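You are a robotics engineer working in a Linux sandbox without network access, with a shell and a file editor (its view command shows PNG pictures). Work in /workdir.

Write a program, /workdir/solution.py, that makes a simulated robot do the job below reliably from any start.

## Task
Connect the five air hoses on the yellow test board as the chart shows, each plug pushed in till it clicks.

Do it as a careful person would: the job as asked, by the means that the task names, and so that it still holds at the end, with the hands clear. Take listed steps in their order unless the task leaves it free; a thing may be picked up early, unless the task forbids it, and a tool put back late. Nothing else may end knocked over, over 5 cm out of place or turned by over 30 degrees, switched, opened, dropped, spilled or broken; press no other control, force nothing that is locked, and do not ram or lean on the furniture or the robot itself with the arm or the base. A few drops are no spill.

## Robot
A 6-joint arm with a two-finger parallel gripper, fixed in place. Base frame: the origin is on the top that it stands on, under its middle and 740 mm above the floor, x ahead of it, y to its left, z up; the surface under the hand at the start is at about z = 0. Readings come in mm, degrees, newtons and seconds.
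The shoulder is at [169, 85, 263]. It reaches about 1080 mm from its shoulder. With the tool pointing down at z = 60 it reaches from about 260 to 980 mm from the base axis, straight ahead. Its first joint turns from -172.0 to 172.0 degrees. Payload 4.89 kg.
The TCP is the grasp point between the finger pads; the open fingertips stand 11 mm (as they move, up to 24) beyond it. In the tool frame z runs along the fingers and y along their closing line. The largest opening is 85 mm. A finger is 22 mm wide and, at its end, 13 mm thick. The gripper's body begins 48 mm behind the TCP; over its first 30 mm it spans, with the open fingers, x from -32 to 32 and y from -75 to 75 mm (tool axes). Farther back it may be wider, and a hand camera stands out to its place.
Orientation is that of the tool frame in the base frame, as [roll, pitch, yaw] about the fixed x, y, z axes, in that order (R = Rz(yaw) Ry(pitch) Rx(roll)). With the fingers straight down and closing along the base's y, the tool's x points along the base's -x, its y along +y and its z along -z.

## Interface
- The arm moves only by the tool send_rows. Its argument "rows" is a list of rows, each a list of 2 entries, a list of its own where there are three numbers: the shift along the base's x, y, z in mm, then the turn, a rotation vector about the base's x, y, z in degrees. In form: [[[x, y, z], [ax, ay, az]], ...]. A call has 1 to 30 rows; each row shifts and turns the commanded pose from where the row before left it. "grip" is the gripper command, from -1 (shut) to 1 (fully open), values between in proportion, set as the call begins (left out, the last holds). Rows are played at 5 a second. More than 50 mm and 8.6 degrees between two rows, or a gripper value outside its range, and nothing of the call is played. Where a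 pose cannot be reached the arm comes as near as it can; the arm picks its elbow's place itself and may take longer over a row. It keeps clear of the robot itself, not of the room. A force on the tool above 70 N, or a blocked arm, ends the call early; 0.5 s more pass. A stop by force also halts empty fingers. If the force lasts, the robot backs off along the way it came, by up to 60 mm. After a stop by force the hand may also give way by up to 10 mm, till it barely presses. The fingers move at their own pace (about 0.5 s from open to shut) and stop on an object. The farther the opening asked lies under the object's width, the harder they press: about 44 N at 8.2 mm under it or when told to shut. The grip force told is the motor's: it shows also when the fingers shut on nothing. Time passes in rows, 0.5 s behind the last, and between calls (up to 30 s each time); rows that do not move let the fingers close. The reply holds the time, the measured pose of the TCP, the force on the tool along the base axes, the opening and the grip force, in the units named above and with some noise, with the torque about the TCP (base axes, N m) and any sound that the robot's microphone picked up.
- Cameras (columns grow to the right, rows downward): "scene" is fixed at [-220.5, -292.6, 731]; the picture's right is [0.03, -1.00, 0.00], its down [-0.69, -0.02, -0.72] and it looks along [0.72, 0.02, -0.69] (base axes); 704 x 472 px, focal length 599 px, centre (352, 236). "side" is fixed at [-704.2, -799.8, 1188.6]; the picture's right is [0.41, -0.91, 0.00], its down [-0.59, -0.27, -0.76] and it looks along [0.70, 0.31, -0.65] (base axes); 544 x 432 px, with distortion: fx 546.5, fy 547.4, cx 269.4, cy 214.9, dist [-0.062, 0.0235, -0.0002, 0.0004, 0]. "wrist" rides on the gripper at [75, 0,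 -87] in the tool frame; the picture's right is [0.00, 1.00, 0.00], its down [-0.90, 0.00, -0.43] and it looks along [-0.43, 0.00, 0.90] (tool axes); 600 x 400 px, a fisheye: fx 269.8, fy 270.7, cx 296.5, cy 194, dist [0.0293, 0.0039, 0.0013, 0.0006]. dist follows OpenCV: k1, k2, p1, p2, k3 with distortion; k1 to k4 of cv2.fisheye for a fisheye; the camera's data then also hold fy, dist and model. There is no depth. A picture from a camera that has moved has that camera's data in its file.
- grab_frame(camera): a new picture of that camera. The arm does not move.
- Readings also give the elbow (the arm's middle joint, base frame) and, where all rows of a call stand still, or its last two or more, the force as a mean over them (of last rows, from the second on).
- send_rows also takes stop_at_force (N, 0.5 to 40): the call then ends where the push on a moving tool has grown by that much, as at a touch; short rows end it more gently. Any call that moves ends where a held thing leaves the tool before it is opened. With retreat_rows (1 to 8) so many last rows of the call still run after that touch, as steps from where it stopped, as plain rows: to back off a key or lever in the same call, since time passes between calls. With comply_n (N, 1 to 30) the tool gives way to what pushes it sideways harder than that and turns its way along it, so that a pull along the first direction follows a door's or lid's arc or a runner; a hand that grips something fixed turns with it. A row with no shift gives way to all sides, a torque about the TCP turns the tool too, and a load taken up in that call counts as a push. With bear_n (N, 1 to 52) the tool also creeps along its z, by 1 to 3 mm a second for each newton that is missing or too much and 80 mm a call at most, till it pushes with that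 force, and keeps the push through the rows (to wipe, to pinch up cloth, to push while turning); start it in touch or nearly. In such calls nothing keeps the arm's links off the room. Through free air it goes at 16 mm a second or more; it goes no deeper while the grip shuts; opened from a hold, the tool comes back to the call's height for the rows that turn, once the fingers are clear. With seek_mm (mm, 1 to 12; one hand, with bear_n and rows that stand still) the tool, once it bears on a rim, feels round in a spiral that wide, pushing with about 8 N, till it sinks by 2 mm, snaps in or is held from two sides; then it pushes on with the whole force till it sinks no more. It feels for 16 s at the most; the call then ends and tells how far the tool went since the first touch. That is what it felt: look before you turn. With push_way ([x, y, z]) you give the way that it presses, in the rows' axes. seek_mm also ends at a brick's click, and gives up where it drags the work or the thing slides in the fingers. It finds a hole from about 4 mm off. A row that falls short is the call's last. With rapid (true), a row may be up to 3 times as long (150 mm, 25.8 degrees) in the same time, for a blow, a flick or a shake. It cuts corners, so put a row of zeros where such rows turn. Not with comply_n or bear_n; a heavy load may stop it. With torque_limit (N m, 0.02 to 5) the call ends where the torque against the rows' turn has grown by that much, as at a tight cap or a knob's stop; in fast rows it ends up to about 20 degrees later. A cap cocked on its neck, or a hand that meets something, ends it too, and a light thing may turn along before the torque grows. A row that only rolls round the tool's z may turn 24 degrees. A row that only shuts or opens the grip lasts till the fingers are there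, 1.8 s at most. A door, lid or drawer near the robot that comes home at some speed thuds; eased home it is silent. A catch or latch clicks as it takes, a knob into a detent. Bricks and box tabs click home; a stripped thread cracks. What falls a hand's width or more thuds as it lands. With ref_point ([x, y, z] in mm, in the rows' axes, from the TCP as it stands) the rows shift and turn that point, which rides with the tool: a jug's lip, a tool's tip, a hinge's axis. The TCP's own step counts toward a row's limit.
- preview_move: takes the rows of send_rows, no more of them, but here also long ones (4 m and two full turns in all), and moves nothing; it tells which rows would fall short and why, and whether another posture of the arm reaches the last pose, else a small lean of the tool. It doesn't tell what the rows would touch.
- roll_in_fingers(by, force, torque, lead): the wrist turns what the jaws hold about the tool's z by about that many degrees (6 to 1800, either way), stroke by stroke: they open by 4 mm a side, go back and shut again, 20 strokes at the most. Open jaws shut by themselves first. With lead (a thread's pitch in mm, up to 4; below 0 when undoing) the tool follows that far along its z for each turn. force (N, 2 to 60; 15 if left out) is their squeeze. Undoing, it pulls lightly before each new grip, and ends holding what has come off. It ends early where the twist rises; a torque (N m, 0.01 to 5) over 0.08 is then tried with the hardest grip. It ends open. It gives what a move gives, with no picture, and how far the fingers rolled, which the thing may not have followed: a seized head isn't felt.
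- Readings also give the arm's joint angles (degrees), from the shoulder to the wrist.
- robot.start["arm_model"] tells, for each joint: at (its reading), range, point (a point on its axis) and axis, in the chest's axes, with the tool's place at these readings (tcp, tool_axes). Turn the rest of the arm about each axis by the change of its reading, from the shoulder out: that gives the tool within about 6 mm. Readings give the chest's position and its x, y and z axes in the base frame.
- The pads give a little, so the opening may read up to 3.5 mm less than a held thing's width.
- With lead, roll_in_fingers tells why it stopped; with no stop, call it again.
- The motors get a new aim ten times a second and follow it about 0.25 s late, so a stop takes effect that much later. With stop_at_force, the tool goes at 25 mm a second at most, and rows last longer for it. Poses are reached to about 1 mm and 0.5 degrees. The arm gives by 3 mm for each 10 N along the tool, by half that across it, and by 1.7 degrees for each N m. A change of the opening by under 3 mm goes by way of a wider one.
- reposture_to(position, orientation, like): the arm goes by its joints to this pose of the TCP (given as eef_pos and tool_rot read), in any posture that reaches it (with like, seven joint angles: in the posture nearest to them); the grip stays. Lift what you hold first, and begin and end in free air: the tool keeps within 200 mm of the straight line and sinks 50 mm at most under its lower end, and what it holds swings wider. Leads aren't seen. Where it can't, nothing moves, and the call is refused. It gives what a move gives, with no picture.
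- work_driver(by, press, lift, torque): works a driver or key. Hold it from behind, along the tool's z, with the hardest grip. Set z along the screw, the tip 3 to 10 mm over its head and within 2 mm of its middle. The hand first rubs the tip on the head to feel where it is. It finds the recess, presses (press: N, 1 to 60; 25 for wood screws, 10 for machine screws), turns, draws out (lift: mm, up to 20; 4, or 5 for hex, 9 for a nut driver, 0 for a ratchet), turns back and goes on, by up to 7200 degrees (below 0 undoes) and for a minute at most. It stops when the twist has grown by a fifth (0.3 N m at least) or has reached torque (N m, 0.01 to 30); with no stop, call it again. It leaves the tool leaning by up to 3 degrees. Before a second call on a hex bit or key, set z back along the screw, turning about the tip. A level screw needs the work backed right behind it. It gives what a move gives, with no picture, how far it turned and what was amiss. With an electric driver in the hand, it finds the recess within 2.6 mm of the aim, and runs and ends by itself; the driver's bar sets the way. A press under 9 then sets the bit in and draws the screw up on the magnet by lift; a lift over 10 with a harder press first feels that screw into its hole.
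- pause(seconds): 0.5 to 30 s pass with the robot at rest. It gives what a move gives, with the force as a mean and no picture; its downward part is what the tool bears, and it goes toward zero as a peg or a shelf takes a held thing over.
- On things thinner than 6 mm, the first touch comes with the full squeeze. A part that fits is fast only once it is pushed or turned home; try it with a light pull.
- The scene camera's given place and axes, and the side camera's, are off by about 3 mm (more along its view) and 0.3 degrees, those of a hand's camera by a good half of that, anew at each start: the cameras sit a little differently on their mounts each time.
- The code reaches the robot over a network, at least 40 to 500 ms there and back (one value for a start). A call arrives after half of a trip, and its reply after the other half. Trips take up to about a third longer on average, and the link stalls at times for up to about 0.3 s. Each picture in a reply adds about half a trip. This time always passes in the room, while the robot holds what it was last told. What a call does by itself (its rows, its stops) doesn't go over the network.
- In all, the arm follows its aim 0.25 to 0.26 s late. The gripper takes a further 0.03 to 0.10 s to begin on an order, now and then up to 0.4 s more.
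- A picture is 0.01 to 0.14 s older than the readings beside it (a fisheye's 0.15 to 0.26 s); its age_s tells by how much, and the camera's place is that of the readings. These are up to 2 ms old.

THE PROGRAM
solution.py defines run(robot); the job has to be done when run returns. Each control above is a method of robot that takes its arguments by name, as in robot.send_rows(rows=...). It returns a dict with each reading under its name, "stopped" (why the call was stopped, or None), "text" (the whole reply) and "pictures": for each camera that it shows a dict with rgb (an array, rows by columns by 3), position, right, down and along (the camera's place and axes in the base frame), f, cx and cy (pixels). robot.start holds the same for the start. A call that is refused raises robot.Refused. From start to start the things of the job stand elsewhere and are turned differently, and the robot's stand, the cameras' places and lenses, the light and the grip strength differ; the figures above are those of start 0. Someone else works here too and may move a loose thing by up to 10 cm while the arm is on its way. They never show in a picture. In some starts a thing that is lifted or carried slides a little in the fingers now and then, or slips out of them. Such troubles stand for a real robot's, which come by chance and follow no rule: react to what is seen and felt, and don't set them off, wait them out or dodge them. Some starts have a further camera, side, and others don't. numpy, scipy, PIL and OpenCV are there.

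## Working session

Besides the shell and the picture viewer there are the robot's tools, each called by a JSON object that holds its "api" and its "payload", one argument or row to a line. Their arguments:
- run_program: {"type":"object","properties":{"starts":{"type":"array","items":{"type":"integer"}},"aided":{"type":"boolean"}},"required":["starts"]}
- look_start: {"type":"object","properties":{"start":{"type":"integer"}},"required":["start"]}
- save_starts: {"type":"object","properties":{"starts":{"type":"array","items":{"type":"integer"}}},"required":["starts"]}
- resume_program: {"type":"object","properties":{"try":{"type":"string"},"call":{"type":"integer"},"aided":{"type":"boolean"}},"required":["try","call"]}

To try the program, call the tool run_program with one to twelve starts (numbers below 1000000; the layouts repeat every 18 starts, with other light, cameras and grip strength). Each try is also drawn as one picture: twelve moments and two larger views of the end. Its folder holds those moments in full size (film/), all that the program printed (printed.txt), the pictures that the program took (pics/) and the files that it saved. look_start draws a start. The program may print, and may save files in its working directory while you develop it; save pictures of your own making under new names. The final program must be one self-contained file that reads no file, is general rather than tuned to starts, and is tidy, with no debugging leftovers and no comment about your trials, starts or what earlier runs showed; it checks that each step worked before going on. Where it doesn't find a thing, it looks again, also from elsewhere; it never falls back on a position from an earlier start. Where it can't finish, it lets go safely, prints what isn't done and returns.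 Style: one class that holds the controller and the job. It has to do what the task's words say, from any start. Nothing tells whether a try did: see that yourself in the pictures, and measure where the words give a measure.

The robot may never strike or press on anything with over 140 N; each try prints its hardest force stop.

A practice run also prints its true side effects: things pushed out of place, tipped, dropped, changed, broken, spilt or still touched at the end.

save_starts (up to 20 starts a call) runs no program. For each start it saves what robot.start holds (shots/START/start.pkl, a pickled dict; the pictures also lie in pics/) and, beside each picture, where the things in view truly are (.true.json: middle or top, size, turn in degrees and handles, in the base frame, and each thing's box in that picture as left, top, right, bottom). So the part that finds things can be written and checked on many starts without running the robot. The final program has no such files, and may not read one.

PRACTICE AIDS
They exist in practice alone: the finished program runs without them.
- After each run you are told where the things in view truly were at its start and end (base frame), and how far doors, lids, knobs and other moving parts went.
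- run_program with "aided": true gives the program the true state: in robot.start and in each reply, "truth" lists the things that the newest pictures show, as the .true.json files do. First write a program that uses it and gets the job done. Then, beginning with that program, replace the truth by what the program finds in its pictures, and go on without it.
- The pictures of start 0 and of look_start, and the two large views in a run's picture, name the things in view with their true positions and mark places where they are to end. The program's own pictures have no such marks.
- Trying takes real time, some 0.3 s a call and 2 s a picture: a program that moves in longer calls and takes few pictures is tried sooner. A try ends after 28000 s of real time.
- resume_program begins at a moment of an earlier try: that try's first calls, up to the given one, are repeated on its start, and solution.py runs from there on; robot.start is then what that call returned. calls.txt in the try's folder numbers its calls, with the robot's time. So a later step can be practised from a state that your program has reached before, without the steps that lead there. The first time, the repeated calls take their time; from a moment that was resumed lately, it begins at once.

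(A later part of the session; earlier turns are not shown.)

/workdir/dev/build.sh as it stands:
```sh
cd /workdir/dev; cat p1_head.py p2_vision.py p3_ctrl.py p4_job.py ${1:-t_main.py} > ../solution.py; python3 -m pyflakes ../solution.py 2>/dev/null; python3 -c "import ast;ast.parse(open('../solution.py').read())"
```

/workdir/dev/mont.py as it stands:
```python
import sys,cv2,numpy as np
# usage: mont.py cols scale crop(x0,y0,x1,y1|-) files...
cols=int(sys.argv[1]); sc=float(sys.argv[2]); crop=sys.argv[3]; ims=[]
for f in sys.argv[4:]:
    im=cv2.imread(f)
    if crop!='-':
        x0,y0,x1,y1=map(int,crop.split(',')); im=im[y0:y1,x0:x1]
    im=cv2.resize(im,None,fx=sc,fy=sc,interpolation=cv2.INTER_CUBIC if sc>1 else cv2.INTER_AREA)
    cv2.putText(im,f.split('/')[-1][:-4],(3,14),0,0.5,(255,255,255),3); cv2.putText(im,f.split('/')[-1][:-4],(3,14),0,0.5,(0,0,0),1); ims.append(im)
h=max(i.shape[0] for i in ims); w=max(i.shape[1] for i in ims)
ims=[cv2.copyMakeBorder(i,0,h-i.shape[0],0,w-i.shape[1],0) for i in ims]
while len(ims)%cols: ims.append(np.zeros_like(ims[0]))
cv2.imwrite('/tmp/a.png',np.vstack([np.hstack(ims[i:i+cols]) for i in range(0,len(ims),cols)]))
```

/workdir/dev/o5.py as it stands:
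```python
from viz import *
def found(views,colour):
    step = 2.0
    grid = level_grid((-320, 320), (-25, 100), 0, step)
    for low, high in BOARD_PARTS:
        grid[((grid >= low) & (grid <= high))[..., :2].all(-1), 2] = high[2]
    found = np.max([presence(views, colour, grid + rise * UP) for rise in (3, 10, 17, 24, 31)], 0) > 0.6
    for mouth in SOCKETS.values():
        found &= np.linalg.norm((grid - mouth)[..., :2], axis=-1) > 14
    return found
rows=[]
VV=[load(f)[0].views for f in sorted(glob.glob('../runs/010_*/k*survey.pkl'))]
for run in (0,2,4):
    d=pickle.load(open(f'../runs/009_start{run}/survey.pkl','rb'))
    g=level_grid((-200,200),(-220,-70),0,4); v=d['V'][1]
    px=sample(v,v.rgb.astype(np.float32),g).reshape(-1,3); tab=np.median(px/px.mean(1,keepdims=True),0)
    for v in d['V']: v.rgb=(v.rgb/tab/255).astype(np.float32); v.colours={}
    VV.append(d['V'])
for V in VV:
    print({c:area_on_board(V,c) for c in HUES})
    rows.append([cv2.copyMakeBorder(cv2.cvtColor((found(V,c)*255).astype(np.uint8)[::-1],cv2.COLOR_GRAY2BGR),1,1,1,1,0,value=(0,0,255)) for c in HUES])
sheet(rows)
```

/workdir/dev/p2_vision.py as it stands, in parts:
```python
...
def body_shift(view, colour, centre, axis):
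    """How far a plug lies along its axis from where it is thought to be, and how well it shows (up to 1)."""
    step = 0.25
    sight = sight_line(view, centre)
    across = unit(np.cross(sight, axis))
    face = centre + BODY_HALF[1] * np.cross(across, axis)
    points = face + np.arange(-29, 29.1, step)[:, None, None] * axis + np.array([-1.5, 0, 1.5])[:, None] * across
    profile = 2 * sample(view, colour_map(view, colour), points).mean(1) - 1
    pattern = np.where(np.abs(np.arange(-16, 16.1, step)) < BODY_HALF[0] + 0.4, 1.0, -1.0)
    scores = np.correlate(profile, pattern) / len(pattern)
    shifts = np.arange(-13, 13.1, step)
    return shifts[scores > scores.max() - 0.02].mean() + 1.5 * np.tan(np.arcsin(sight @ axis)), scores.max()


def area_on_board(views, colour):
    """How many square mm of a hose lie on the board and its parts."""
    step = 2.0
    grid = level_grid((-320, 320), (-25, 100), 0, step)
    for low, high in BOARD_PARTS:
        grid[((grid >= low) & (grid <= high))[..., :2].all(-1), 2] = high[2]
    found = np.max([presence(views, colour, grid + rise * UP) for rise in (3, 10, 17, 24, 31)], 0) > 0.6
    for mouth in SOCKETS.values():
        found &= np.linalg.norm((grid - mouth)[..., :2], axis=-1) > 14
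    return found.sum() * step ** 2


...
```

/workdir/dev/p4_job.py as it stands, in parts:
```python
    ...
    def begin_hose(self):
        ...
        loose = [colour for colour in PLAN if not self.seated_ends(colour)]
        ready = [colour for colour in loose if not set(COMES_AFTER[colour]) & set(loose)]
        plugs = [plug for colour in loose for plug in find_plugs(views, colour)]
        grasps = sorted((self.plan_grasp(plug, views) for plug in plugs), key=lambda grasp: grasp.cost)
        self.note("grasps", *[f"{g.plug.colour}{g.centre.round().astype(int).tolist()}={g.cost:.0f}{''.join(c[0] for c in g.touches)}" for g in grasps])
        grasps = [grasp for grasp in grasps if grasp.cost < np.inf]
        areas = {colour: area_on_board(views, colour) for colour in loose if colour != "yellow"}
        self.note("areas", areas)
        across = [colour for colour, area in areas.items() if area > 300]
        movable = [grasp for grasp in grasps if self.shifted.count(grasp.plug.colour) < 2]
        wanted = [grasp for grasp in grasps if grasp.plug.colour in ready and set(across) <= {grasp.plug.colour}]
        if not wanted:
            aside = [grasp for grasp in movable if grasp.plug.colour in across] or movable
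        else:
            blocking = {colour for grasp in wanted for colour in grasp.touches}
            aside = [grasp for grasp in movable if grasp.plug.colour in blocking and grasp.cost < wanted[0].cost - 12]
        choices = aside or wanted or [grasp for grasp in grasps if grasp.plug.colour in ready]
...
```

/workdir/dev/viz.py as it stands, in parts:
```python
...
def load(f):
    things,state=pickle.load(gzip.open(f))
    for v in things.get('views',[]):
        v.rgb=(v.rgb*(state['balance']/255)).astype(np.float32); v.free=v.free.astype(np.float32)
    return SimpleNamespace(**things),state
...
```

View /tmp/a.png

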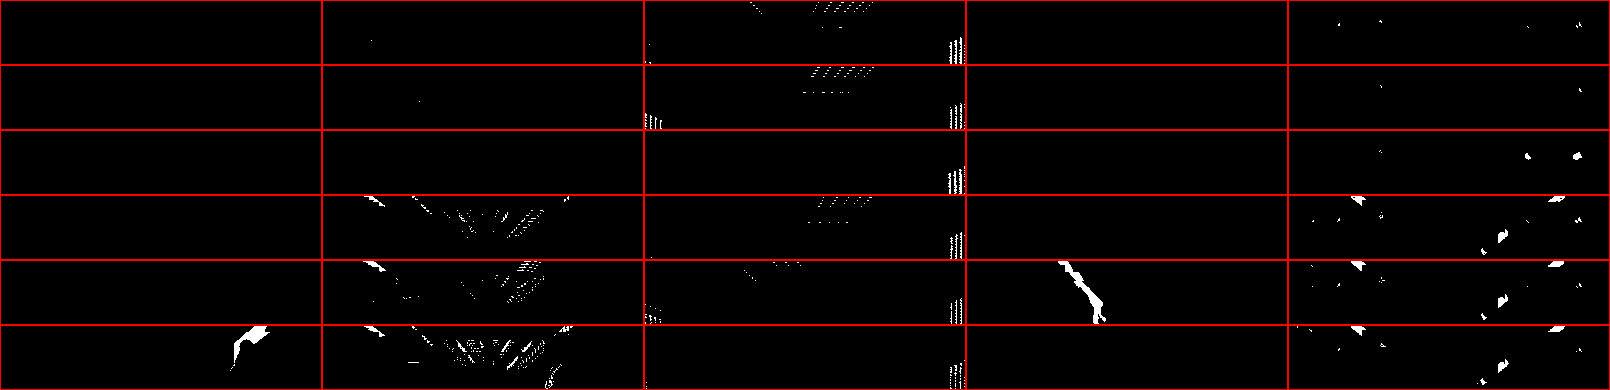

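```bash
cd /workdir/dev; python3 - <<'E'
s=open('p2_vision.py').read()
s=s.replace('''def area_on_board(views, colour):
    """How many square mm of a hose lie on the board and its parts."""''','''def length_on_board(views, colour):
    """How long a stretch of a hose lies on the board and its parts."""''')
s=s.replace('''    return found.sum() * step ** 2
''','''    patches = cv2.connectedComponentsWithStats(found.astype(np.uint8))[2][1:]
    return step * np.hypot(patches[:, 2], patches[:, 3]).max(initial=0)
''')
s=s.replace("+ 1.5 * np.tan(np.arcsin(sight @ axis))","+ 0.7 * np.tan(np.arcsin(sight @ axis))") if False else s
open('p2_vision.py','w').write(s)
s=open('p4_job.py').read()
s=s.replace("area_on_board(views","length_on_board(views").replace("if area > 300","if area > 55")
open('p4_job.py','w').write(s)
E
sh build.sh; sed -i 's/area_on_board/length_on_board/' o5.py; python3 o5.py
```

```text
{'red': np.float64(0.0), 'orange': np.float64(2.8284271247461903), 'yellow': np.float64(54.3323108288245), 'green': np.float64(0.0), 'blue': np.float64(11.661903789690601)}
{'red': np.float64(0.0), 'orange': np.float64(2.8284271247461903), 'yellow': np.float64(52.15361924162119), 'green': np.float64(0.0), 'blue': np.float64(10.0)}
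{'red': np.float64(0.0), 'orange': np.float64(0.0), 'yellow': np.float64(50.35871324805669), 'green': np.float64(0.0), 'blue': np.float64(24.08318915758459)}
{'red': np.float64(0.0), 'orange': np.float64(47.41307836451879), 'yellow': np.float64(54.147945482723536), 'green': np.float64(0.0), 'blue': np.float64(36.05551275463989)}
{'red': np.float64(0.0), 'orange': np.float64(50.99019513592785), 'yellow': np.float64(52.15361924162119), 'green': np.float64(158.40454538932903), 'blue': np.float64(36.05551275463989)}
{'red': np.float64(103.24727599312246), 'orange': np.float64(47.41307836451879), 'yellow': np.float64(16.492422502470642), 'green': np.float64(0.0), 'blue': np.float64(36.05551275463989)}
```

{"api": "run_program", "payload": {
  "starts": [1,3,10],
  "aided": true
}}

```text
start 1: the program crashed; ended at 135 s after 60 calls; force stops 0; side effects: pressed on wally- with the arm or base; picture: runs/011_start1/film.png
truly, at the start (base frame, mm): green air hose middle [436.0, -244.0, 4.0]; green hose plug middle [245.0, -237.0, 7.0], turned -179.0 degrees; green hose plug middle [627.0, -252.0, 7.0], turned 175.0 degrees; orange air hose middle [557.0, -361.0, 4.0]; orange hose plug middle [366.0, -364.0, 7.0], turned 175.0 degrees; orange hose plug middle [748.0, -355.0, 7.0], turned -178.0 degrees; yellow air hose middle [471.0, -287.0, 4.0]; yellow hose plug middle [280.0, -289.0, 7.0], turned 174.0 degrees; yellow hose plug middle [662.0, -285.0, 7.0], turned 176.0 degrees; red air hose middle [505.0, -222.0, 4.0]; red hose plug middle [317.0, -187.0, 7.0], turned 170.0 degrees; red hose plug middle [695.0, -232.0, 7.0], turned 176.0 degrees; blue air hose middle [424.0, -328.0, 4.0]; blue hose plug middle [237.0, -360.0, 7.0], turned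 -149.0 degrees; blue hose plug middle [615.0, -324.0, 7.0], turned 152.0 degrees; air plan chart middle [431.0, 107.0, 133.0], turned 10.0 degrees
truly, at the end (base frame, mm): green air hose middle [436.0, -244.0, 4.0]; green hose plug middle [245.0, -237.0, 7.0], turned 180.0 degrees; green hose plug middle [627.0, -252.0, 7.0], turned 174.0 degrees; orange air hose middle [557.0, -361.0, 4.0]; orange hose plug middle [366.0, -364.0, 7.0], turned 175.0 degrees; orange hose plug middle [748.0, -355.0, 7.0], turned -178.0 degrees; yellow air hose middle [347.0, -151.0, 95.0]; yellow hose plug middle [479.0, -129.0, 61.0], turned -179.0 degrees; yellow hose plug middle [186.0, -185.0, 13.0], turned -161.0 degrees; red air hose middle [505.0, -222.0, 4.0]; red hose plug middle [317.0, -187.0, 7.0], turned 170.0 degrees; red hose plug middle [695.0, -232.0, 7.0], turned 176.0 degrees; blue air hose middle [424.0, -328.0, 4.0]; blue hose plug middle [237.0, -360.0, 7.0], turned -149.0 degrees; blue hose plug middle [615.0, -324.0, 7.0], turned 151.0 degrees; air plan chart middle [459.0, 104.0, 133.0], turned 10.0 degrees
[130] MISHAP a move ended early (stopped in row 12: the arm was blocked (upper arm on something outside); the commanded pose is now t
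could not put the yellow hose down as planned: a move ended early (stopped in row 4: the arm was blocked (upper arm on something outside); the commanded pose is now the measured one)
Traceback (most recent call last):
  File "solution.py", line 1259, in work
    self.finish_hose(min(ends, key=lambda colour: ends[colour] != 1))
    ~~~~~~~~~~~~~~~~^^^^^^^^^^^^^^^^^^^^^^^^^^^^^^^^^^^^^^^^^^^^^^^^^
  File "solution.py", line 1215, in finish_hose
    self.carry_round(SOCKETS[first], self.socket_pose(second, azimuth, -18.0))
    ~~~~~~~~~~~~~~~~^^^^^^^^^^^^^^^^^^^^^^^^^^^^^^^^^^^^^^^^^^^^^^^^^^^^^^^^^^
  File "solution.py", line 999, in carry_round
    self.move(way + [goal], 18.0, 6.0, settle=2)
    ~~~~~~~~~^^^^^^^^^^^^^^^^^^^^^^^^^^^^^^^^^^^
  File "solution.py", line 649, in move
    raise RuntimeError(f"a move ended early ({stopped})")
RuntimeError: a move ended early (stopped in row 12: the arm was blocked (upper arm on something outside); the commanded pose is now the measured one)

During handling of the above exception, another exception occurred:

Traceback (most recent call last):
  File "solution.py", line 1308, in run
    HoseJob(robot).work()
    ~~~~~~~~~~~~~~~~~~~^^
  File "solution.py", line 1269, in work
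    self.recover()
    ~~~~~~~~~~~~^^
  File "solution.py", line 1250, in recover
    self.release()
    ~~~~~~~~~~~~^^
  File "solution.py", line 922, in release
    self.move([(position - BACK_OFF * rotation[:, 2], rotation)], 12.0)
    ~~~~~~~~~^^^^^^^^^^^^^^^^^^^^^^^^^^^^^^^^^^^^^^^^^^^^^^^^^^^^^^^^^^
  File "solution.py", line 649, in move
    raise RuntimeError(f"a move ended early ({stopped})")
RuntimeError: a move ended early (stopped in row 2: the arm was blocked (upper arm on something outside); the commanded pose is now the measured one)

start 3: the program ran to its end; ended at 514 s after 218 calls; force stops 0; side effects: none; picture: runs/011_start3/film.png
truly, at the start (base frame, mm): green air hose middle [130.0, 473.0, 5.0]; green hose plug middle [144.0, 283.0, 7.0], turned -96.0 degrees; green hose plug middle [105.0, 662.0, 14.0], turned -64.0 degrees; orange air hose middle [277.0, 543.0, 4.0]; orange hose plug middle [278.0, 351.0, 7.0], turned -96.0 degrees; orange hose plug middle [275.0, 733.0, 7.0], turned -94.0 degrees; yellow air hose middle [188.0, 523.0, 7.0]; yellow hose plug middle [187.0, 333.0, 7.0], turned -74.0 degrees; yellow hose plug middle [215.0, 712.0, 7.0], turned 79.0 degrees; red air hose middle [96.0, 571.0, 4.0]; red hose plug middle [85.0, 380.0, 7.0], turned -73.0 degrees; red hose plug middle [104.0, 762.0, 7.0], turned -112.0 degrees; blue air hose middle [187.0, 577.0, 4.0]; blue hose plug middle [221.0, 389.0, 7.0], turned -77.0 degrees; blue hose plug middle [135.0, 760.0, 7.0], turned -81.0 degrees; air plan chart middle [-242.0, 438.0, 133.0], turned 98.0 degrees
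truly, at the end (base frame, mm): green air hose middle [-29.0, 286.0, 123.0]; green hose plug middle [29.0, 399.0, 61.0], turned 146.0 degrees; green hose plug middle [-30.0, 195.0, 67.0], turned 30.0 degrees; orange air hose middle [62.0, 308.0, 30.0]; orange hose plug middle [233.0, 386.0, 7.0], turned 179.0 degrees; orange hose plug middle [-111.0, 244.0, 33.0], turned -158.0 degrees; yellow air hose middle [-40.0, 398.0, 138.0]; yellow hose plug middle [29.0, 479.0, 61.0], turned 138.0 degrees; yellow hose plug middle [-39.0, 330.0, 57.0], turned -10.0 degrees; red air hose middle [96.0, 571.0, 4.0]; red hose plug middle [85.0, 380.0, 7.0], turned -77.0 degrees; red hose plug middle [104.0, 762.0, 7.0], turned -96.0 degrees; blue air hose middle [191.0, 577.0, 4.0]; blue hose plug middle [258.0, 399.0, 7.0], turned -69.0 degrees; blue hose plug middle [136.0, 760.0, 7.0], turned -88.0 degrees; air plan chart middle [-243.0, 438.0, 133.0], turned 97.0 degrees
[425] MISHAP the plug did not click into SWING B
[474] MISHAP no clear way to SWING B
[510] MISHAP no clear way to SWING B
[514] SEATED 4 mishaps 3

start 10: the program ran to its end; ended at 330 s after 156 calls; force stops 0; side effects: none; picture: runs/011_start10/film.png
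truly, at the start (base frame, mm): green air hose middle [705.0, 12.0, 4.0]; green hose plug middle [514.0, 7.0, 7.0], turned -174.0 degrees; green hose plug middle [896.0, 14.0, 7.0], turned 177.0 degrees; orange air hose middle [858.0, -94.0, 4.0]; orange hose plug middle [672.0, -55.0, 7.0], turned 154.0 degrees; orange hose plug middle [1047.0, -99.0, 7.0], turned -168.0 degrees; yellow air hose middle [761.0, -24.0, 4.0]; yellow hose plug middle [570.0, -19.0, 7.0], turned -173.0 degrees; yellow hose plug middle [952.0, -30.0, 7.0], turned 177.0 degrees; red air hose middle [862.0, -8.0, 6.0]; red hose plug middle [672.0, -32.0, 8.0], turned 10.0 degrees; red hose plug middle [1052.0, 7.0, 7.0], turned 175.0 degrees; blue air hose middle [756.0, -150.0, 4.0]; blue hose plug middle [565.0, -164.0, 7.0], turned -165.0 degrees; blue hose plug middle [946.0, -138.0, 7.0], turned 173.0 degrees; air plan chart middle [900.0, 286.0, 133.0], turned 3.0 degrees
truly, at the end (base frame, mm): green air hose middle [705.0, 12.0, 4.0]; green hose plug middle [514.0, 7.0, 7.0], turned -174.0 degrees; green hose plug middle [896.0, 14.0, 7.0], turned 177.0 degrees; orange air hose middle [791.0, -96.0, 5.0]; orange hose plug middle [980.0, -122.0, 7.0], turned -26.0 degrees; orange hose plug middle [601.0, -83.0, 8.0], turned 177.0 degrees; yellow air hose middle [761.0, -24.0, 4.0]; yellow hose plug middle [570.0, -19.0, 7.0], turned 177.0 degrees; yellow hose plug middle [952.0, -30.0, 7.0], turned 179.0 degrees; red air hose middle [910.0, -18.0, 98.0]; red hose plug middle [1000.0, -150.0, 13.0], turned 50.0 degrees; red hose plug middle [820.0, 71.0, 61.0], turned -149.0 degrees; blue air hose middle [757.0, -157.0, 4.0]; blue hose plug middle [567.0, -170.0, 7.0], turned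 -165.0 degrees; blue hose plug middle [947.0, -138.0, 7.0], turned 176.0 degrees; air plan chart middle [900.0, 286.0, 133.0], turned 3.0 degrees
[136] MISHAP no clear way to carry the hose
[295] MISHAP no clear way to carry the plug
[321] MISHAP no clear way to carry the plug
[330] SEATED 1 mishaps 3
```

```bash
cd /workdir; cut -c1-260 runs/011_start3/log.txt
```

```text
[24] calibration 28 0.1 [29.86, 479.84, -0.48] 89.96 [0.63, -1.12, 2.94, 0.05, 0.19, -0.04]
[38] grasps yellow[-145, -158, 7]=2 green[-195, -115, 7]=2 orange[253, -246, 7]=2 blue[-89, -192, 7]=2 green[181, -77, 16]=3 yellow[231, -186, 7]=4 blue[280, -107, 7]=23r red[281, -75, 7]=27b orange[-127, -249, 7]=40b red[-98, -58, 7]=inf
[38] areas {'green': np.float64(0.0), 'orange': np.float64(2.8284271247461903), 'red': np.float64(0.0), 'blue': np.float64(22.80350850198276)}
[38] CHOSE yellow 
[61]  plug [-144.8, -157.3, 8.4] [184.0, -2.0, 2.0] [0.12, 0.1, 0.11] 0.55 1.0 true off [-0.6, -0.2, -1.0, 2.4, -1.9]
[61] grasp 2.04 {}
[68] hold 13.9 36.9 [-5.46, -0.0, 21.31] 41.8
[68] landing 1.33 valve 3 [187.38, -187.38, 0.0] 315.0 495.0 230.0
[68] landing way 5.3
[68] hang way 8.3 4 [66.0, -173.0, 366.0] [70.0, -70.0, 366.0]
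[88]  plug [-1.4, 1.2, 94.1] [-130.0, 90.0, 0.0] [13.9] -1.58 0.93 true off [-0.9, -0.1, 0.6, 0.0, -0.0]
[92] push True -1.61 [-0.05, -1.6] [0.1, -0.7, 0.7] []
[98] seek  it sank and bears again, or is h 10.18 [0.06, 0.69] ['snap']
[106] landed [35.44, 54.65, 18.0] 329.22 259.36
[114]  plug [222.4, -129.6, 17.0] [308.0, 44.0, 18.0] [0.13, 0.12, 0.12] 0.37 1.0 true off [-1.4, 1.0, -1.1, 1.0, 1.3]
[114] grasp 14.36 {'blue': 8}
[121] hold 18.8 36.3 [-5.54, 0.0, 21.72] 42.05
[121] second push 1.62 260.0
[121] round way 11.7
[134]  plug [-149.5, 69.2, 90.6] [-100.0, 90.0, 0.0] [13.9] -1.59 0.94 true off [-0.3, -0.2, -4.6, -0.5, -3.0]
[137] push True -2.4 [-0.36, -0.62] [0.2, 0.5, 0.2] []
[143] seek  it sank and bears again, or is h 9.74 [-0.44, -4.42] ['snap']
[156] grasps green[-195, -115, 7]=2 orange[252, -246, 7]=2 blue[-89, -192, 7]=2 green[180, -77, 16]=13y blue[279, -107, 7]=23r red[281, -75, 7]=29yb orange[-127, -249, 7]=41b red[-98, -57, 7]=inf
[156] areas {'green': np.float64(0.0), 'orange': np.float64(0.0), 'red': np.float64(0.0), 'blue': np.float64(8.48528137423857)}
[156] CHOSE green 
[176]  plug [-195.0, -114.9, 7.9] [179.0, -1.0, 5.0] [0.12, 0.1, 0.09] 0.12 1.0 true off [-0.7, -0.6, -0.4, 3.6, -1.5]
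[176] grasp 2.04 {}
[182] touch [-0.64, -0.67, -0.6]
[185] hold 13.9 37.3 [-3.53, 0.0, 22.91] 42.1
[185] landing 2.7 valve 1 [107.38, -187.38, 0.0] 315.0 525.0 240.0
[185] landing way 6.7
[185] hang way 8.3 3 [18.0, -94.0, 368.0] [-51.0, -145.0, 368.0]
[202]  plug [-81.5, 0.4, 93.5] [-120.0, 90.0, 0.0] [13.9] -0.94 0.89 true off [-0.5, 0.0, 0.7, 0.4, 6.7]
[205] push True -1.02 [0.97, -0.21] [-0.1, -0.1, 0.2] []
[212] seek  it sank and bears again, or is h 6.94 [1.28, 2.7] []
[214] press True 10.58 [-0.1, 0.8, 1.3] ['snap']
[222] landed [15.57, 39.5, 18.0] 323.92 251.11
[231]  plug [122.4, -145.7, 18.0] [289.0, 43.0, 19.0] [0.14, 0.11, 0.13] 0.18 1.0 true off [-1.1, 0.7, -0.7, 1.4, -0.3]
[231] grasp 20.77 {}
[238] hold 14.6 36.6 [-3.25, -0.0, 22.12] 42.06
[238] second push 15.95 300.0
[238] round way 14.0
[250]  plug [-284.3, 57.9, 99.7] [-60.0, 90.0, 0.0] [14.0] -1.19 0.88 true off [-0.3, -0.6, -0.0, 0.0, -0.0]
[253] push True -1.4 [-0.31, -0.79] [0.0, -0.1, 0.7] []
[258] seek  it sank and bears again, or is h 10.32 [0.34, -0.02] ['snap']
[272] grasps orange[252, -246, 7]=2 blue[-89, -192, 7]=2 blue[279, -107, 7]=22r red[281, -75, 7]=30ob orange[-127, -249, 7]=41b red[-98, -57, 7]=inf
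[272] areas {'orange': np.float64(0.0), 'red': np.float64(0.0), 'blue': np.float64(25.45584412271571)}
[272] CHOSE orange 
[295]  plug [251.3, -246.2, 8.2] [0.0, -1.0, -5.0] [0.11, 0.12, 0.11] 0.62 1.0 true off [-0.5, 1.2, -0.7, -0.0, -1.3]
[295] grasp 2.04 {}
[302] hold 13.9 37.0 [-4.6, -0.0, 21.72] 41.7
[302] landing 22.76 SWING B [-47.62, -128.38, 0.0] 315.0 550.0 280.0
[302] landing way 23.61
[302] hang way 17.11 10 [37.0, -248.0, 367.0] [-210.0, -157.0, 367.0]
[314]  plug [-90.8, -32.0, 344.5] [91.0, 90.0, 0.0] [13.9] -0.31 0.79 true off [-0.5, 0.0, 1.7, -0.4, 35.8]
[366] push False -262.45 [144.25, -91.23] [-1.0, -0.4, -0.3] []
[370]  plug [-90.8, -32.2, 343.5] [92.0, 90.0, 0.0] [13.9] 0.31 0.77 true off [-0.5, -0.0, 2.0, -1.3, 35.8]
[421] push False -262.23 [144.24, -91.02] [-0.3, -0.3, -0.9] []
[425] MISHAP the plug did not click into SWING B
[425] lane 0.0 [45.0, -216.0, 4.0] 180
[425] hang way 6.5 5 [-115.0, 22.0, 367.0] [-119.0, -216.0, 367.0]
[448] grasps orange[-93, -200, 7]=10 blue[279, -108, 7]=21r red[281, -75, 7]=25ob blue[-80, -226, 7]=34o red[-98, -57, 7]=inf
[448] areas {'orange': np.float64(80.62257748298549), 'red': np.float64(0.0), 'blue': np.float64(24.08318915758459)}
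[448] CHOSE orange 
[466]  plug [-93.8, -199.9, 8.2] [299.0, -0.0, -5.0] [0.11, 0.13, 0.12] 0.69 1.0 true off [-1.7, 0.8, -0.8, 0.5, -0.4]
[466] grasp 9.6 {}
[474] hold 14.3 37.1 [-4.36, -0.0, 21.28] 56.0
[474] landing 12.33 SWING B [-47.62, -128.38, 0.0] 315.0 550.0 270.0
[474] landing way inf
[474] MISHAP no clear way to SWING B
[487] grasps orange[-95, -201, 7]=9 blue[279, -107, 7]=23r red[281, -75, 7]=28yb blue[-80, -227, 7]=33o red[-98, -58, 7]=inf
[487] areas {'orange': np.float64(105.84894897919393), 'red': np.float64(0.0), 'blue': np.float64(10.0)}
[487] CHOSE orange 
[503]  plug [-95.4, -201.0, 8.2] [297.0, -0.0, -3.0] [0.13, 0.12, 0.12] 0.67 1.0 true off [-1.9, 0.5, -0.7, 2.0, -0.2]
[503] grasp 9.51 {}
[510] hold 14.3 37.2 [-5.85, -0.0, 24.18] 55.8
[510] landing 11.74 SWING B [-47.62, -128.38, 0.0] 315.0 550.0 270.0
[510] landing way inf
[510] MISHAP no clear way to SWING B
[514] SEATED 4 mishaps 3
```

View /workdir/runs/011_start1/film.png

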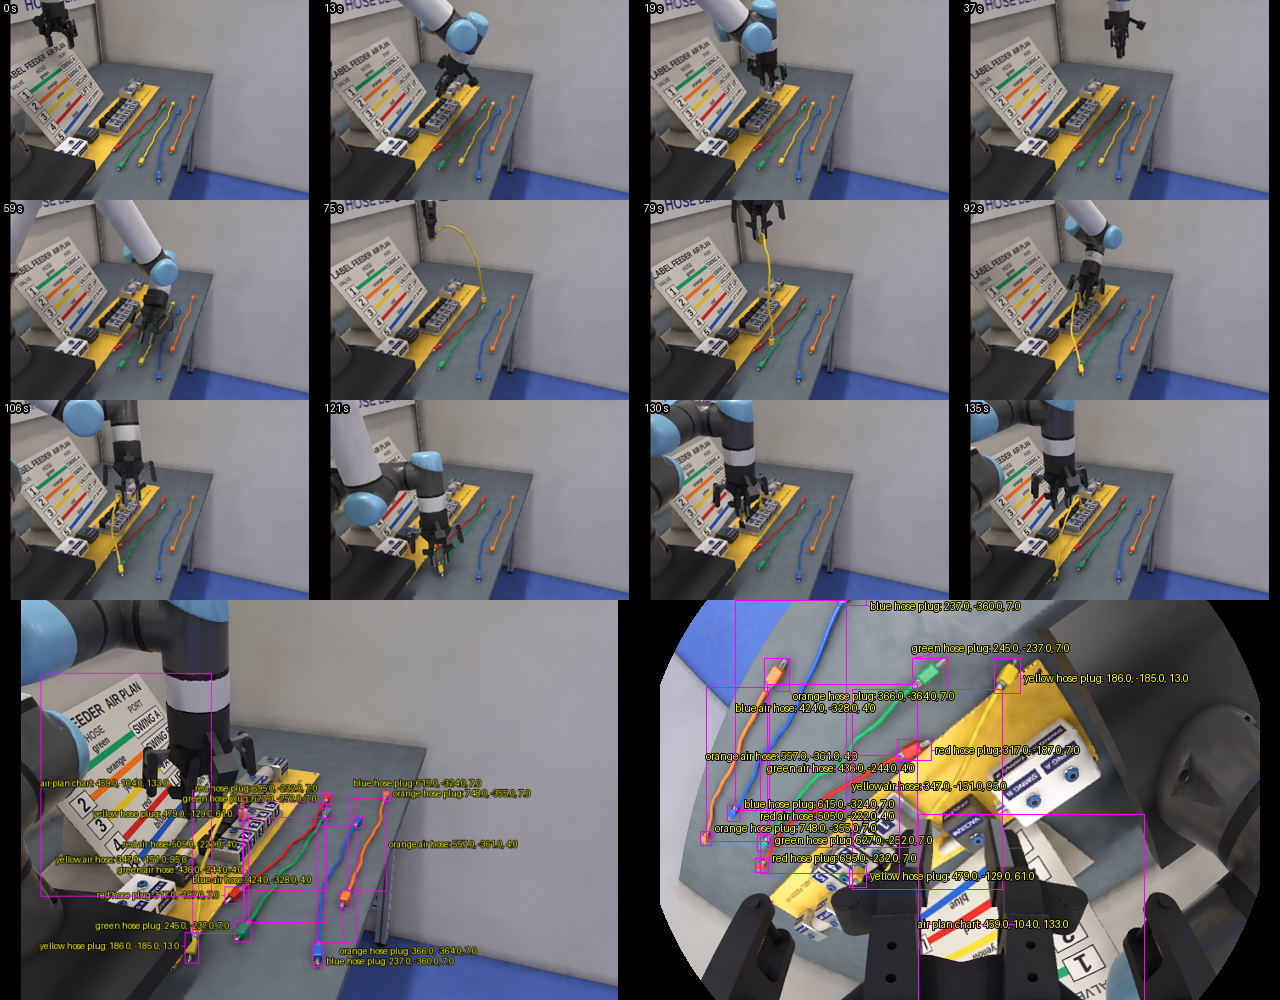

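```bash
cd /workdir; cut -c1-220 runs/011_start1/log.txt | tail -12; tail -12 runs/011_start1/calls.txt | cut -c1-400; echo; cut -c1-220 runs/011_start10/log.txt; grep -n "" runs/011_start3/calls.txt | sed -n 138,165p | cut -c1-300
```

```text
[66] hang way 13.4 8 [18.0, -157.0, 367.0] [-84.0, -58.0, 367.0]
[88]  plug [0.6, 0.8, 93.1] [0.0, 90.0, 0.0] [13.9] -1.53 0.76 true off [-0.9, -0.2, -0.4, 0.0, -0.0]
[92] push True 3.21 [0.25, -0.63] [0.7, 0.4, -1.2] []
[96] seek  it sank and bears again, or is h 10.73 [1.42, -0.59] ['snap']
[108] landed [-39.73, 32.7, 18.0] 204.92 283.16
[118]  plug [-255.3, -117.4, 14.9] [217.0, 36.0, 2.0] [0.14, 0.17, 0.12] 0.53 1.0 true off [-0.9, 0.3, -0.6, -0.4, 0.1]
[118] grasp 4.97 {}
[124] hold 14.0 22.8 [-2.33, -0.0, 19.03] 41.84
[124] second push 0.8 260.0
[124] round way 9.2
[130] MISHAP a move ended early (stopped in row 12: the arm was blocked (upper arm on something outside); the commanded pose is now t
[130] round way 4.8
49 113.2 s grab_frame
50 117.5 s send_rows
51 117.7 s grab_frame
52 120.6 s send_rows
53 122.8 s send_rows
54 124.5 s send_rows
55 126.3 s send_rows
56 130.0 s send_rows
57 130.2 s grab_frame
58 132.0 s send_rows
59 133.5 s send_rows
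60 134.5 s send_rows

[21] calibration 29 0.08 [780.56, 71.34, 0.06] -0.01 [0.77, -0.83, -2.06, 0.07, -0.14, -0.07]
[34] grasps blue[-213, -235, 7]=2 orange[267, -171, 7]=3 green[-264, -64, 7]=17 red[271, -64, 7]=20y yellow[-209, -90, 7]=24g blue[165, -210, 7]=30o yellow[171, -101, 7]=33r orange[-107, -127, 7]=40r red[-106, -103, 7]=6
[34] areas {'green': np.float64(0.0), 'orange': np.float64(0.0), 'red': np.float64(0.0), 'blue': np.float64(10.0)}
[34] CHOSE orange aside
[58]  plug [265.1, -170.2, 8.6] [4.0, -3.0, 3.0] [0.17, 0.15, 0.13] 0.71 1.0 true off [-1.2, -0.2, -1.7, 1.7, -3.3]
[58] grasp 3.16 {}
[65] hold 13.9 34.3 [-3.49, -0.0, 22.88] 48.9
[65] lane 0.0 [45.0, -185.0, 4.0] 180
[65] hang way 14.9 10 [58.0, -146.0, 367.0] [-121.0, -185.0, 367.0]
[101] grasps orange[-328, -186, 7]=2 blue[165, -210, 7]=2 blue[-213, -237, 7]=2 red[271, -64, 7]=16 green[-265, -64, 7]=17 yellow[-209, -90, 7]=23g orange[52, -204, 7]=29b yellow[171, -101, 7]=32r red[-106, -103, 7]=35y 
[101] areas {'green': np.float64(0.0), 'orange': np.float64(4.47213595499958), 'red': np.float64(0.0), 'blue': np.float64(10.0)}
[101] CHOSE red 
[128]  plug [270.3, -64.2, 7.3] [2.0, -1.0, -3.0] [0.12, 0.14, 0.12] 0.9 1.0 true off [-1.3, -0.1, -0.4, 1.1, -1.3]
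[128] grasp 16.12 {}
[133] touch [0.16, -0.69, -0.85]
[136] hold 14.6 35.1 [-7.35, 0.0, 28.99] 56.0
[136] landing 3.23 valve 4 [192.0, -217.08, 0.0] 305.0 485.0 220.0
[136] landing way 5.3
[136] hang way inf 7 [67.0, -85.0, 371.0] [92.0, -74.0, 371.0]
[136] MISHAP no clear way to carry the hose
[154] grasps orange[-327, -186, 7]=2 blue[164, -210, 7]=2 blue[-213, -237, 7]=2 green[-265, -65, 7]=17 red[271, -64, 7]=20o yellow[-209, -90, 7]=27g orange[52, -204, 7]=29b red[-106, -103, 7]=32y yellow[170, -101, 7]=42r
[154] areas {'green': np.float64(0.0), 'orange': np.float64(2.8284271247461903), 'red': np.float64(0.0), 'blue': np.float64(10.0)}
[154] CHOSE orange aside
[171]  plug [-325.5, -186.1, 8.6] [178.0, 3.0, 7.0] [0.13, 0.1, 0.11] 0.63 1.0 true off [0.6, 0.4, -0.5, 2.3, -0.3]
[171] grasp 2.04 {}
[177] hold 14.2 35.0 [-4.71, -0.0, 21.38] 41.7
[177] lane 0.0 [195.0, -155.0, 4.0] 180
[177] hang way 8.9 3 [-113.0, -196.0, 366.0] [30.0, -155.0, 366.0]
[206] grasps orange[-178, -154, 7]=2 blue[-213, -237, 7]=2 orange[199, -194, 7]=8 red[272, -64, 7]=15 green[-265, -64, 7]=17 yellow[-208, -90, 7]=26g red[-106, -103, 7]=31y blue[164, -211, 7]=38o yellow[170, -101, 7]=42r
[206] areas {'green': np.float64(0.0), 'orange': np.float64(4.47213595499958), 'red': np.float64(0.0), 'blue': np.float64(10.0)}
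[206] CHOSE red 
[229]  plug [270.3, -63.9, 7.5] [6.0, -1.0, 3.0] [0.12, 0.11, 0.11] 0.84 1.0 true off [-1.4, -0.5, -0.6, 0.2, -1.0]
[229] grasp 15.4 {}
[236] hold 14.5 34.9 [-9.94, 0.0, 27.0] 56.0
[236] landing 31.25 valve 4 [-147.38, -187.38, 0.0] 225.0 460.0 210.0
[236] landing way 6.5
[236] hang way 14.9 6 [65.0, -60.0, 334.0] [-178.0, -14.0, 334.0]
[256]  plug [41.2, -0.9, 91.9] [-149.0, 90.0, 0.0] [14.5] -0.57 0.89 true off [-0.5, -0.4, -0.5, -2.6, -1.5]
[259] push True 0.69 [0.62, -0.53] [0.8, -1.4, -0.6] []
[263] seek  it sank and bears again, or is h 10.98 [-0.93, -0.89] ['snap']
[288]  plug [220.7, -229.0, 13.2] [301.0, 34.0, -29.0] [0.14, 0.13, 0.11] 0.73 1.0 true off [-1.1, -0.0, 0.6, 1.8, 2.5]
[288] grasp 3.28 {}
[295] hold 18.8 34.6 [-0.84, 0.0, 18.82] 35.16
[295] second push 1.88 270.0
[295] round way inf
[295] MISHAP no clear way to carry the plug
[295] round way 5.1
[306] landed [20.81, -22.8, 18.0] 308.7 295.8
[315]  plug [223.9, -229.6, 13.1] [302.0, 34.0, -29.0] [0.13, 0.14, 0.11] 0.65 1.0 true off [-1.0, -0.4, 0.9, 0.7, 2.7]
[315] grasp 3.28 {}
[321] hold 18.7 34.7 [-1.49, 0.0, 19.0] 35.14
[321] second push 1.88 270.0
[321] round way inf
[321] MISHAP no clear way to carry the plug
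[321] round way 5.1
[330] SEATED 1 mishaps 3
138:138 314.6 s grab_frame
139:139 315.7 s send_rows
140:140 316.6 s send_rows
141:141 317.5 s send_rows
142:142 324.2 s send_rows
143:143 330.8 s send_rows
144:144 337.5 s send_rows
145:145 344.2 s send_rows
146:146 350.9 s send_rows
147:147 357.5 s send_rows
148:148 364.2 s send_rows
149:149 365.9 s send_rows
150:150 366.8 s send_rows
151:151 367.6 s send_rows
152:152 368.5 s send_rows
153:153 369.6 s send_rows
154:154 369.7 s grab_frame
155:155 370.9 s send_rows
156:156 371.8 s send_rows
157:157 372.6 s send_rows
158:158 379.3 s send_rows
159:159 386.0 s send_rows
160:160 392.7 s send_rows
161:161 399.4 s send_rows
162:162 406.0 s send_rows
163:163 412.7 s send_rows
164:164 419.4 s send_rows
165:165 420.9 s send_rows
```

```bash
cd /workdir; python3 dev/mont.py 3 1 - shots/1/pics/000_side.png shots/3/pics/000_side.png shots/10/pics/000_side.png; ls shots/1/pics shots/3/pics shots/10/pics; python3 -c "
import pickle
s=pickle.load(open('shots/1/start.pkl','rb'))
print({k:v for k,v in s.items() if k not in ('pictures','text','truth')})"
```

```text
shots/1/pics:
000_scene.json
000_scene.png
000_scene.true.json
000_side.json
000_side.png
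000_side.true.json
000_wrist.json
000_wrist.png
000_wrist.true.json

shots/10/pics:
000_scene.json
000_scene.png
000_scene.true.json
000_side.json
000_side.png
000_side.true.json
000_wrist.json
000_wrist.png
000_wrist.true.json

shots/3/pics:
000_scene.json
000_scene.png
000_scene.true.json
000_side.json
000_side.png
000_side.true.json
000_wrist.json
000_wrist.png
000_wrist.true.json
{'stopped': None, 'time_s': 0.0, 'eef_pos': [493.3, 109.2, 280.0], 'tool_rot': [180.0, 0.0, 180.0], 'force': [-0.6, -0.2, -0.7], 'torque': [0.02, 0.01, 0.0], 'opening': 85.3, 'grasp_force': 0.1, 'joint angles': [-3.3, -4.0, 0.0, 118.8, 114.9, 90.0, -3.3], 'elbow': [29.7, 10.3, 684.7], 'chest position': [0.1, -0.1, 263.1], 'chest axes': [[1.0, 0.0, 0.0], [0.0, 1.0, 0.0], [0.0, 0.0, 1.0]], 'arm_model': {'at': [-3.34, -3.96, 0.0, 118.84, 114.88, 89.99, -3.34], 'range': [[-170.0, 170.0], [-95.0, 112.0], [0.0, 0.0], [2.0, 164.0], [-66.0, 273.0], [-170.0, 170.0], [-175.0, 175.0]], 'point': [[60.0, 0.0, 0.0], [68.0, 137.8, 0.0], [68.0, 137.8, 0.0], [31.1, 8.7, 424.0], [386.1, -12.0, 259.1], [393.5, 114.7, 259.1], [493.3, 108.9, 159.1]], 'axis': [[0.0, 0.0, 1.0], [0.0583, 0.9983, 0.0], [0.0, 0.0, 0.0], [0.0583, 0.9983, 0.0], [-0.0583, -0.9983, 0.0], [-0.9983, 0.0583, 0.0], [0.0, 0.0001, -1.0]], 'slides': [False, False, False, False, False, False, False], 'tcp': [493.3, 108.9, 17.1], 'tool_axes': [[-1.0, 0.0001, 0.0], [0.0001, 1.0, 0.0001], [0.0, 0.0001, -1.0]]}}
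```

View /tmp/a.png

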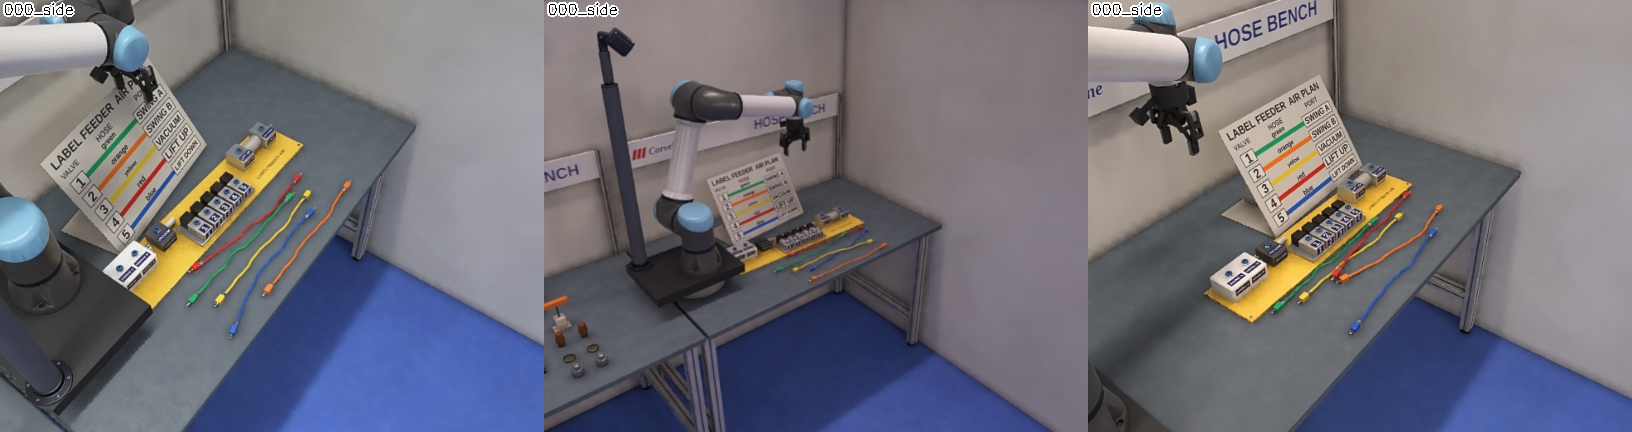

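View /workdir/runs/011_start3/film.png

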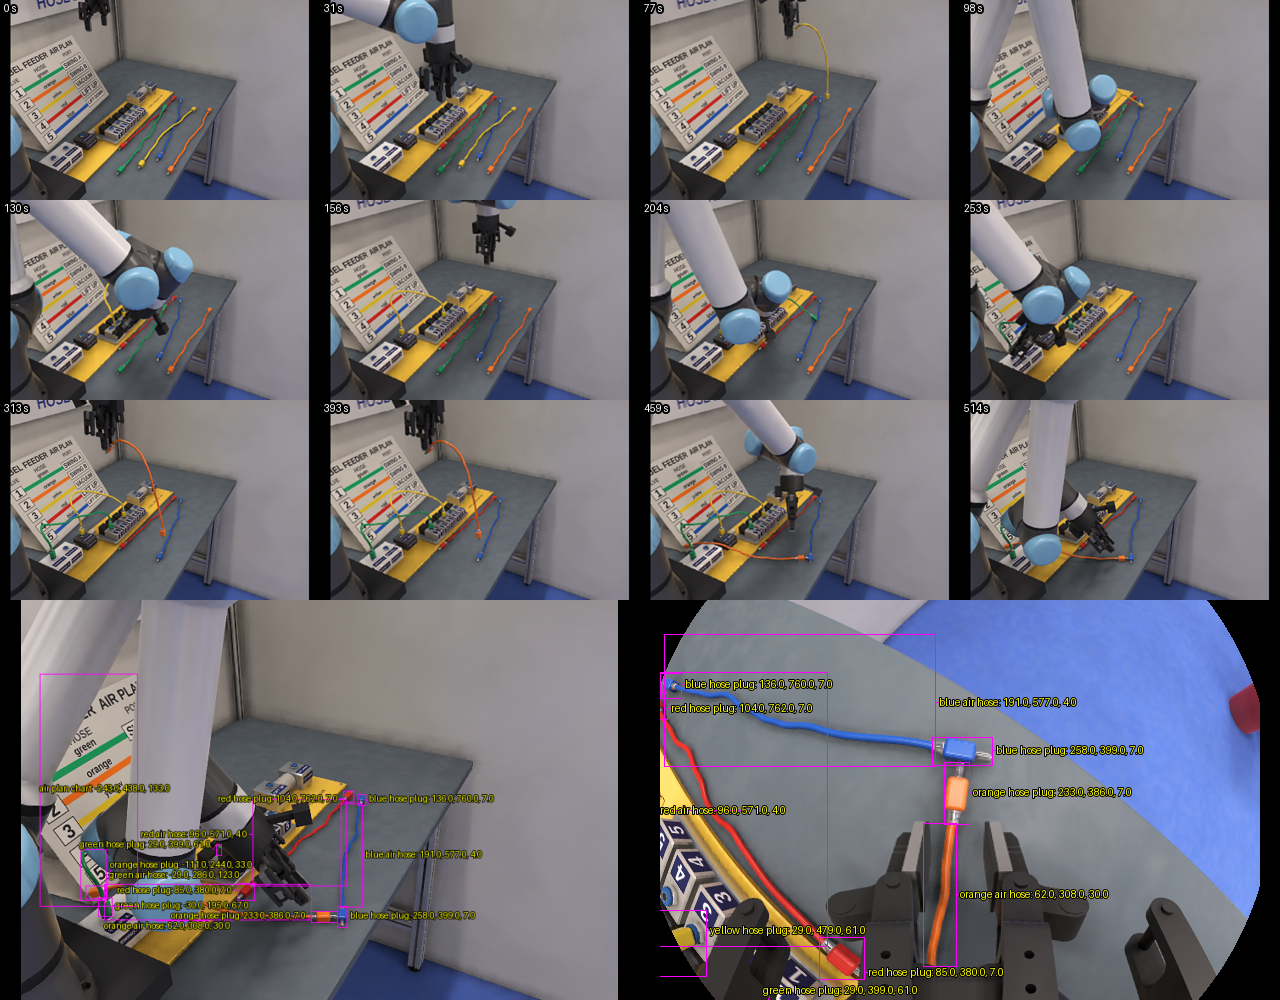

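```bash
cd /workdir; cat > solution.py <<'E'
def run(robot):
    s=robot.start
    print(s['text'][:1500])
    print({k:v for k,v in s.items() if k not in ('pictures','text','truth','arm_model')})
    print(robot.preview_move(rows=[[[0,0,-10],[0,0,0]],[[0,0,0],[0,0,8]],[[0,0,0],[0,0,-16]],[[0,-20,0],[0,0,0]]]))
E
sed -n 126,140p runs/011_start3/calls.txt
```

```text
126 291.0 s grab_frame
127 294.7 s send_rows
128 294.8 s grab_frame
129 297.8 s send_rows
130 300.1 s send_rows
131 301.7 s send_rows
132 303.9 s send_rows
133 310.6 s send_rows
134 312.5 s send_rows
135 312.6 s grab_frame
136 313.6 s send_rows
137 314.5 s send_rows
138 314.6 s grab_frame
139 315.7 s send_rows
140 316.6 s send_rows
```

{"api": "resume_program", "payload": {
  "try": "011_start1",
  "call": 56,
  "aided": true
}}

```text
start 1: the program ran to its end; ended at 128 s after 1 calls; force stops 0; side effects: none; picture: runs/012_start1/film.png
truly, at the start (base frame, mm): green air hose middle [436.0, -244.0, 4.0]; green hose plug middle [245.0, -237.0, 7.0], turned -179.0 degrees; green hose plug middle [627.0, -252.0, 7.0], turned 175.0 degrees; orange air hose middle [557.0, -361.0, 4.0]; orange hose plug middle [366.0, -364.0, 7.0], turned 175.0 degrees; orange hose plug middle [748.0, -355.0, 7.0], turned -178.0 degrees; yellow air hose middle [471.0, -287.0, 4.0]; yellow hose plug middle [280.0, -289.0, 7.0], turned 174.0 degrees; yellow hose plug middle [662.0, -285.0, 7.0], turned 176.0 degrees; red air hose middle [505.0, -222.0, 4.0]; red hose plug middle [317.0, -187.0, 7.0], turned 170.0 degrees; red hose plug middle [695.0, -232.0, 7.0], turned 176.0 degrees; blue air hose middle [424.0, -328.0, 4.0]; blue hose plug middle [237.0, -360.0, 7.0], turned -149.0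 degrees; blue hose plug middle [615.0, -324.0, 7.0], turned 152.0 degrees; air plan chart middle [431.0, 107.0, 133.0], turned 10.0 degrees
truly, at the end (base frame, mm): green air hose middle [436.0, -242.0, 4.0]; green hose plug middle [245.0, -227.0, 7.0], turned 170.0 degrees; green hose plug middle [627.0, -251.0, 7.0], turned 174.0 degrees; orange air hose middle [557.0, -361.0, 4.0]; orange hose plug middle [366.0, -364.0, 7.0], turned 175.0 degrees; orange hose plug middle [748.0, -355.0, 7.0], turned -178.0 degrees; yellow air hose middle [360.0, -179.0, 98.0]; yellow hose plug middle [480.0, -129.0, 61.0], turned -180.0 degrees; yellow hose plug middle [223.0, -261.0, 13.0], turned -133.0 degrees; red air hose middle [505.0, -222.0, 4.0]; red hose plug middle [317.0, -187.0, 7.0], turned 170.0 degrees; red hose plug middle [695.0, -232.0, 7.0], turned 176.0 degrees; blue air hose middle [424.0, -328.0, 4.0]; blue hose plug middle [237.0, -360.0, 7.0], turned -149.0 degrees; blue hose plug middle [615.0, -324.0, 7.0], turned 152.0 degrees; air plan chart middle [459.0, 104.0, 133.0], turned 10.0 degrees
 row is in reach': '', 'truth': [{'name': 'green air hose', 'centre': [436.0, -242.0, 4.0], 'corners': [[608.0, -251.0, 7.0], [608.0, -251.0, 7.0], [264.0, -229.0, 7.0], [264.0, -229.0, 7.0]], 'top_z': 7.0}, {'name': 'green hose plug', 'centre': [245.0, -227.0, 7.0], 'size': [14.0, 14.0, 42.0], 'yaw': 170.0, 'tilt': 90, 'foot_top_z': [0.0, 14.0]}, {'name': 'green hose plug', 'centre': [627.0, -251.0, 7.0], 'size': [14.0, 14.0, 42.0], 'yaw': 174.0, 'tilt': 90, 'foot_top_z': [0.0, 14.0]}, {'name': 'orange air hose', 'centre': [557.0, -361.0, 4.0], 'corners': [[385.0, -364.0, 7.0], [729.0, -356.0, 7.0], [729.0, -356.0, 7.0], [385.0, -364.0, 7.0]], 'top_z': 7.0},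 {'name': 'orange hose plug', 'centre': [366.0, -364.0, 7.0], 'size': [14.0, 14.0, 42.0], 'yaw': 175.0, 'tilt': 90, 'foot_top_z': [0.0, 14.0]}, {'name': 'orange hose plug', 'centre': [748.0, -355.0, 7.0], 'size': [14.0, 14.0, 42.0], 'yaw': -178.0, 'tilt': 90, 'foot_top_z': [0.0, 14.0]}, {'name': 'yellow air hose', 'centre': [360.0, -179.0, 98.0], 'corners': [[235.0, -251.0, 24.0], [480.0, -129.0, 80.0], [480.0, -129.0, 87.0], [235.0, -251.0, 24.0]], 'top_z': 140.0}, {'name': 'yellow hose plug', 'centre': [480.0, -129.0, 61.0], 'size': [14.0, 14.0, 42.0], 'yaw': -180.0, 'tilt': 0, 'foot_top_z': [40.0, 82.0]}, {'name': 'yellow hose plug', 'centre': [223.0, -261.0, 13.0], 'size': [14.0, 14.0, 42.0], 'yaw': -133.0, 'tilt': 56, 'foot_top_z': [-5.0, 32.0]}, {'name': 'red air hose', 'centre': [505.0, -222.0, 4.0], 'corners': [[676.0, -232.0, 7.0], [676.0, -232.0, 7.0], [336.0, -192.0, 7.0], [336.0, -192.0, 7.0]], 'top_z': 7.0}, {'name': 'red hose plug', 'centre': [317.0, -187.0, 7.0], 'size': [14.0, 14.0, 42.0], 'yaw': 170.0, 'tilt': 90, 'foot_top_z': [0.0, 14.0]}, {'name': 'red hose plug', 'centre': [695.0, -232.0, 7.0], 'size': [14.0, 14.0, 42.0], 'yaw': 176.0, 'tilt': 90, 'foot_top_z': [0.0, 14.0]}, {'name': 'blue air hose', 'centre': [424.0, -328.0, 4.0], 'corners': [[256.0, -355.0, 7.0], [596.0, -323.0, 7.0], [596.0, -323.0, 7.0], [256.0, -355.0, 7.0]], 'top_z': 7.0}, {'name': 'blue hose plug', 'centre': [237.0, -360.0, 7.0], 'size': [14.0, 14.0, 42.0], 'yaw': -149.0, 'tilt': 90, 'foot_top_z': [0.0, 14.0]}, {'name': 'blue hose plug', 'centre': [615.0, -324.0, 7.0], 'size': [14.0, 14.0, 42.0], 'yaw': 152.0, 'tilt': 90, 'foot_top_z': [0.0, 14.0]}, {'name': 'air plan chart', 'centre': [459.0, 104.0, 133.0], 'size': [420.0, 193.0, 265.0], 'yaw': 10.0, 'tilt': 0, 'foot_top_z':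 [0.0, 265.0]}], 'pictures': {}}
```

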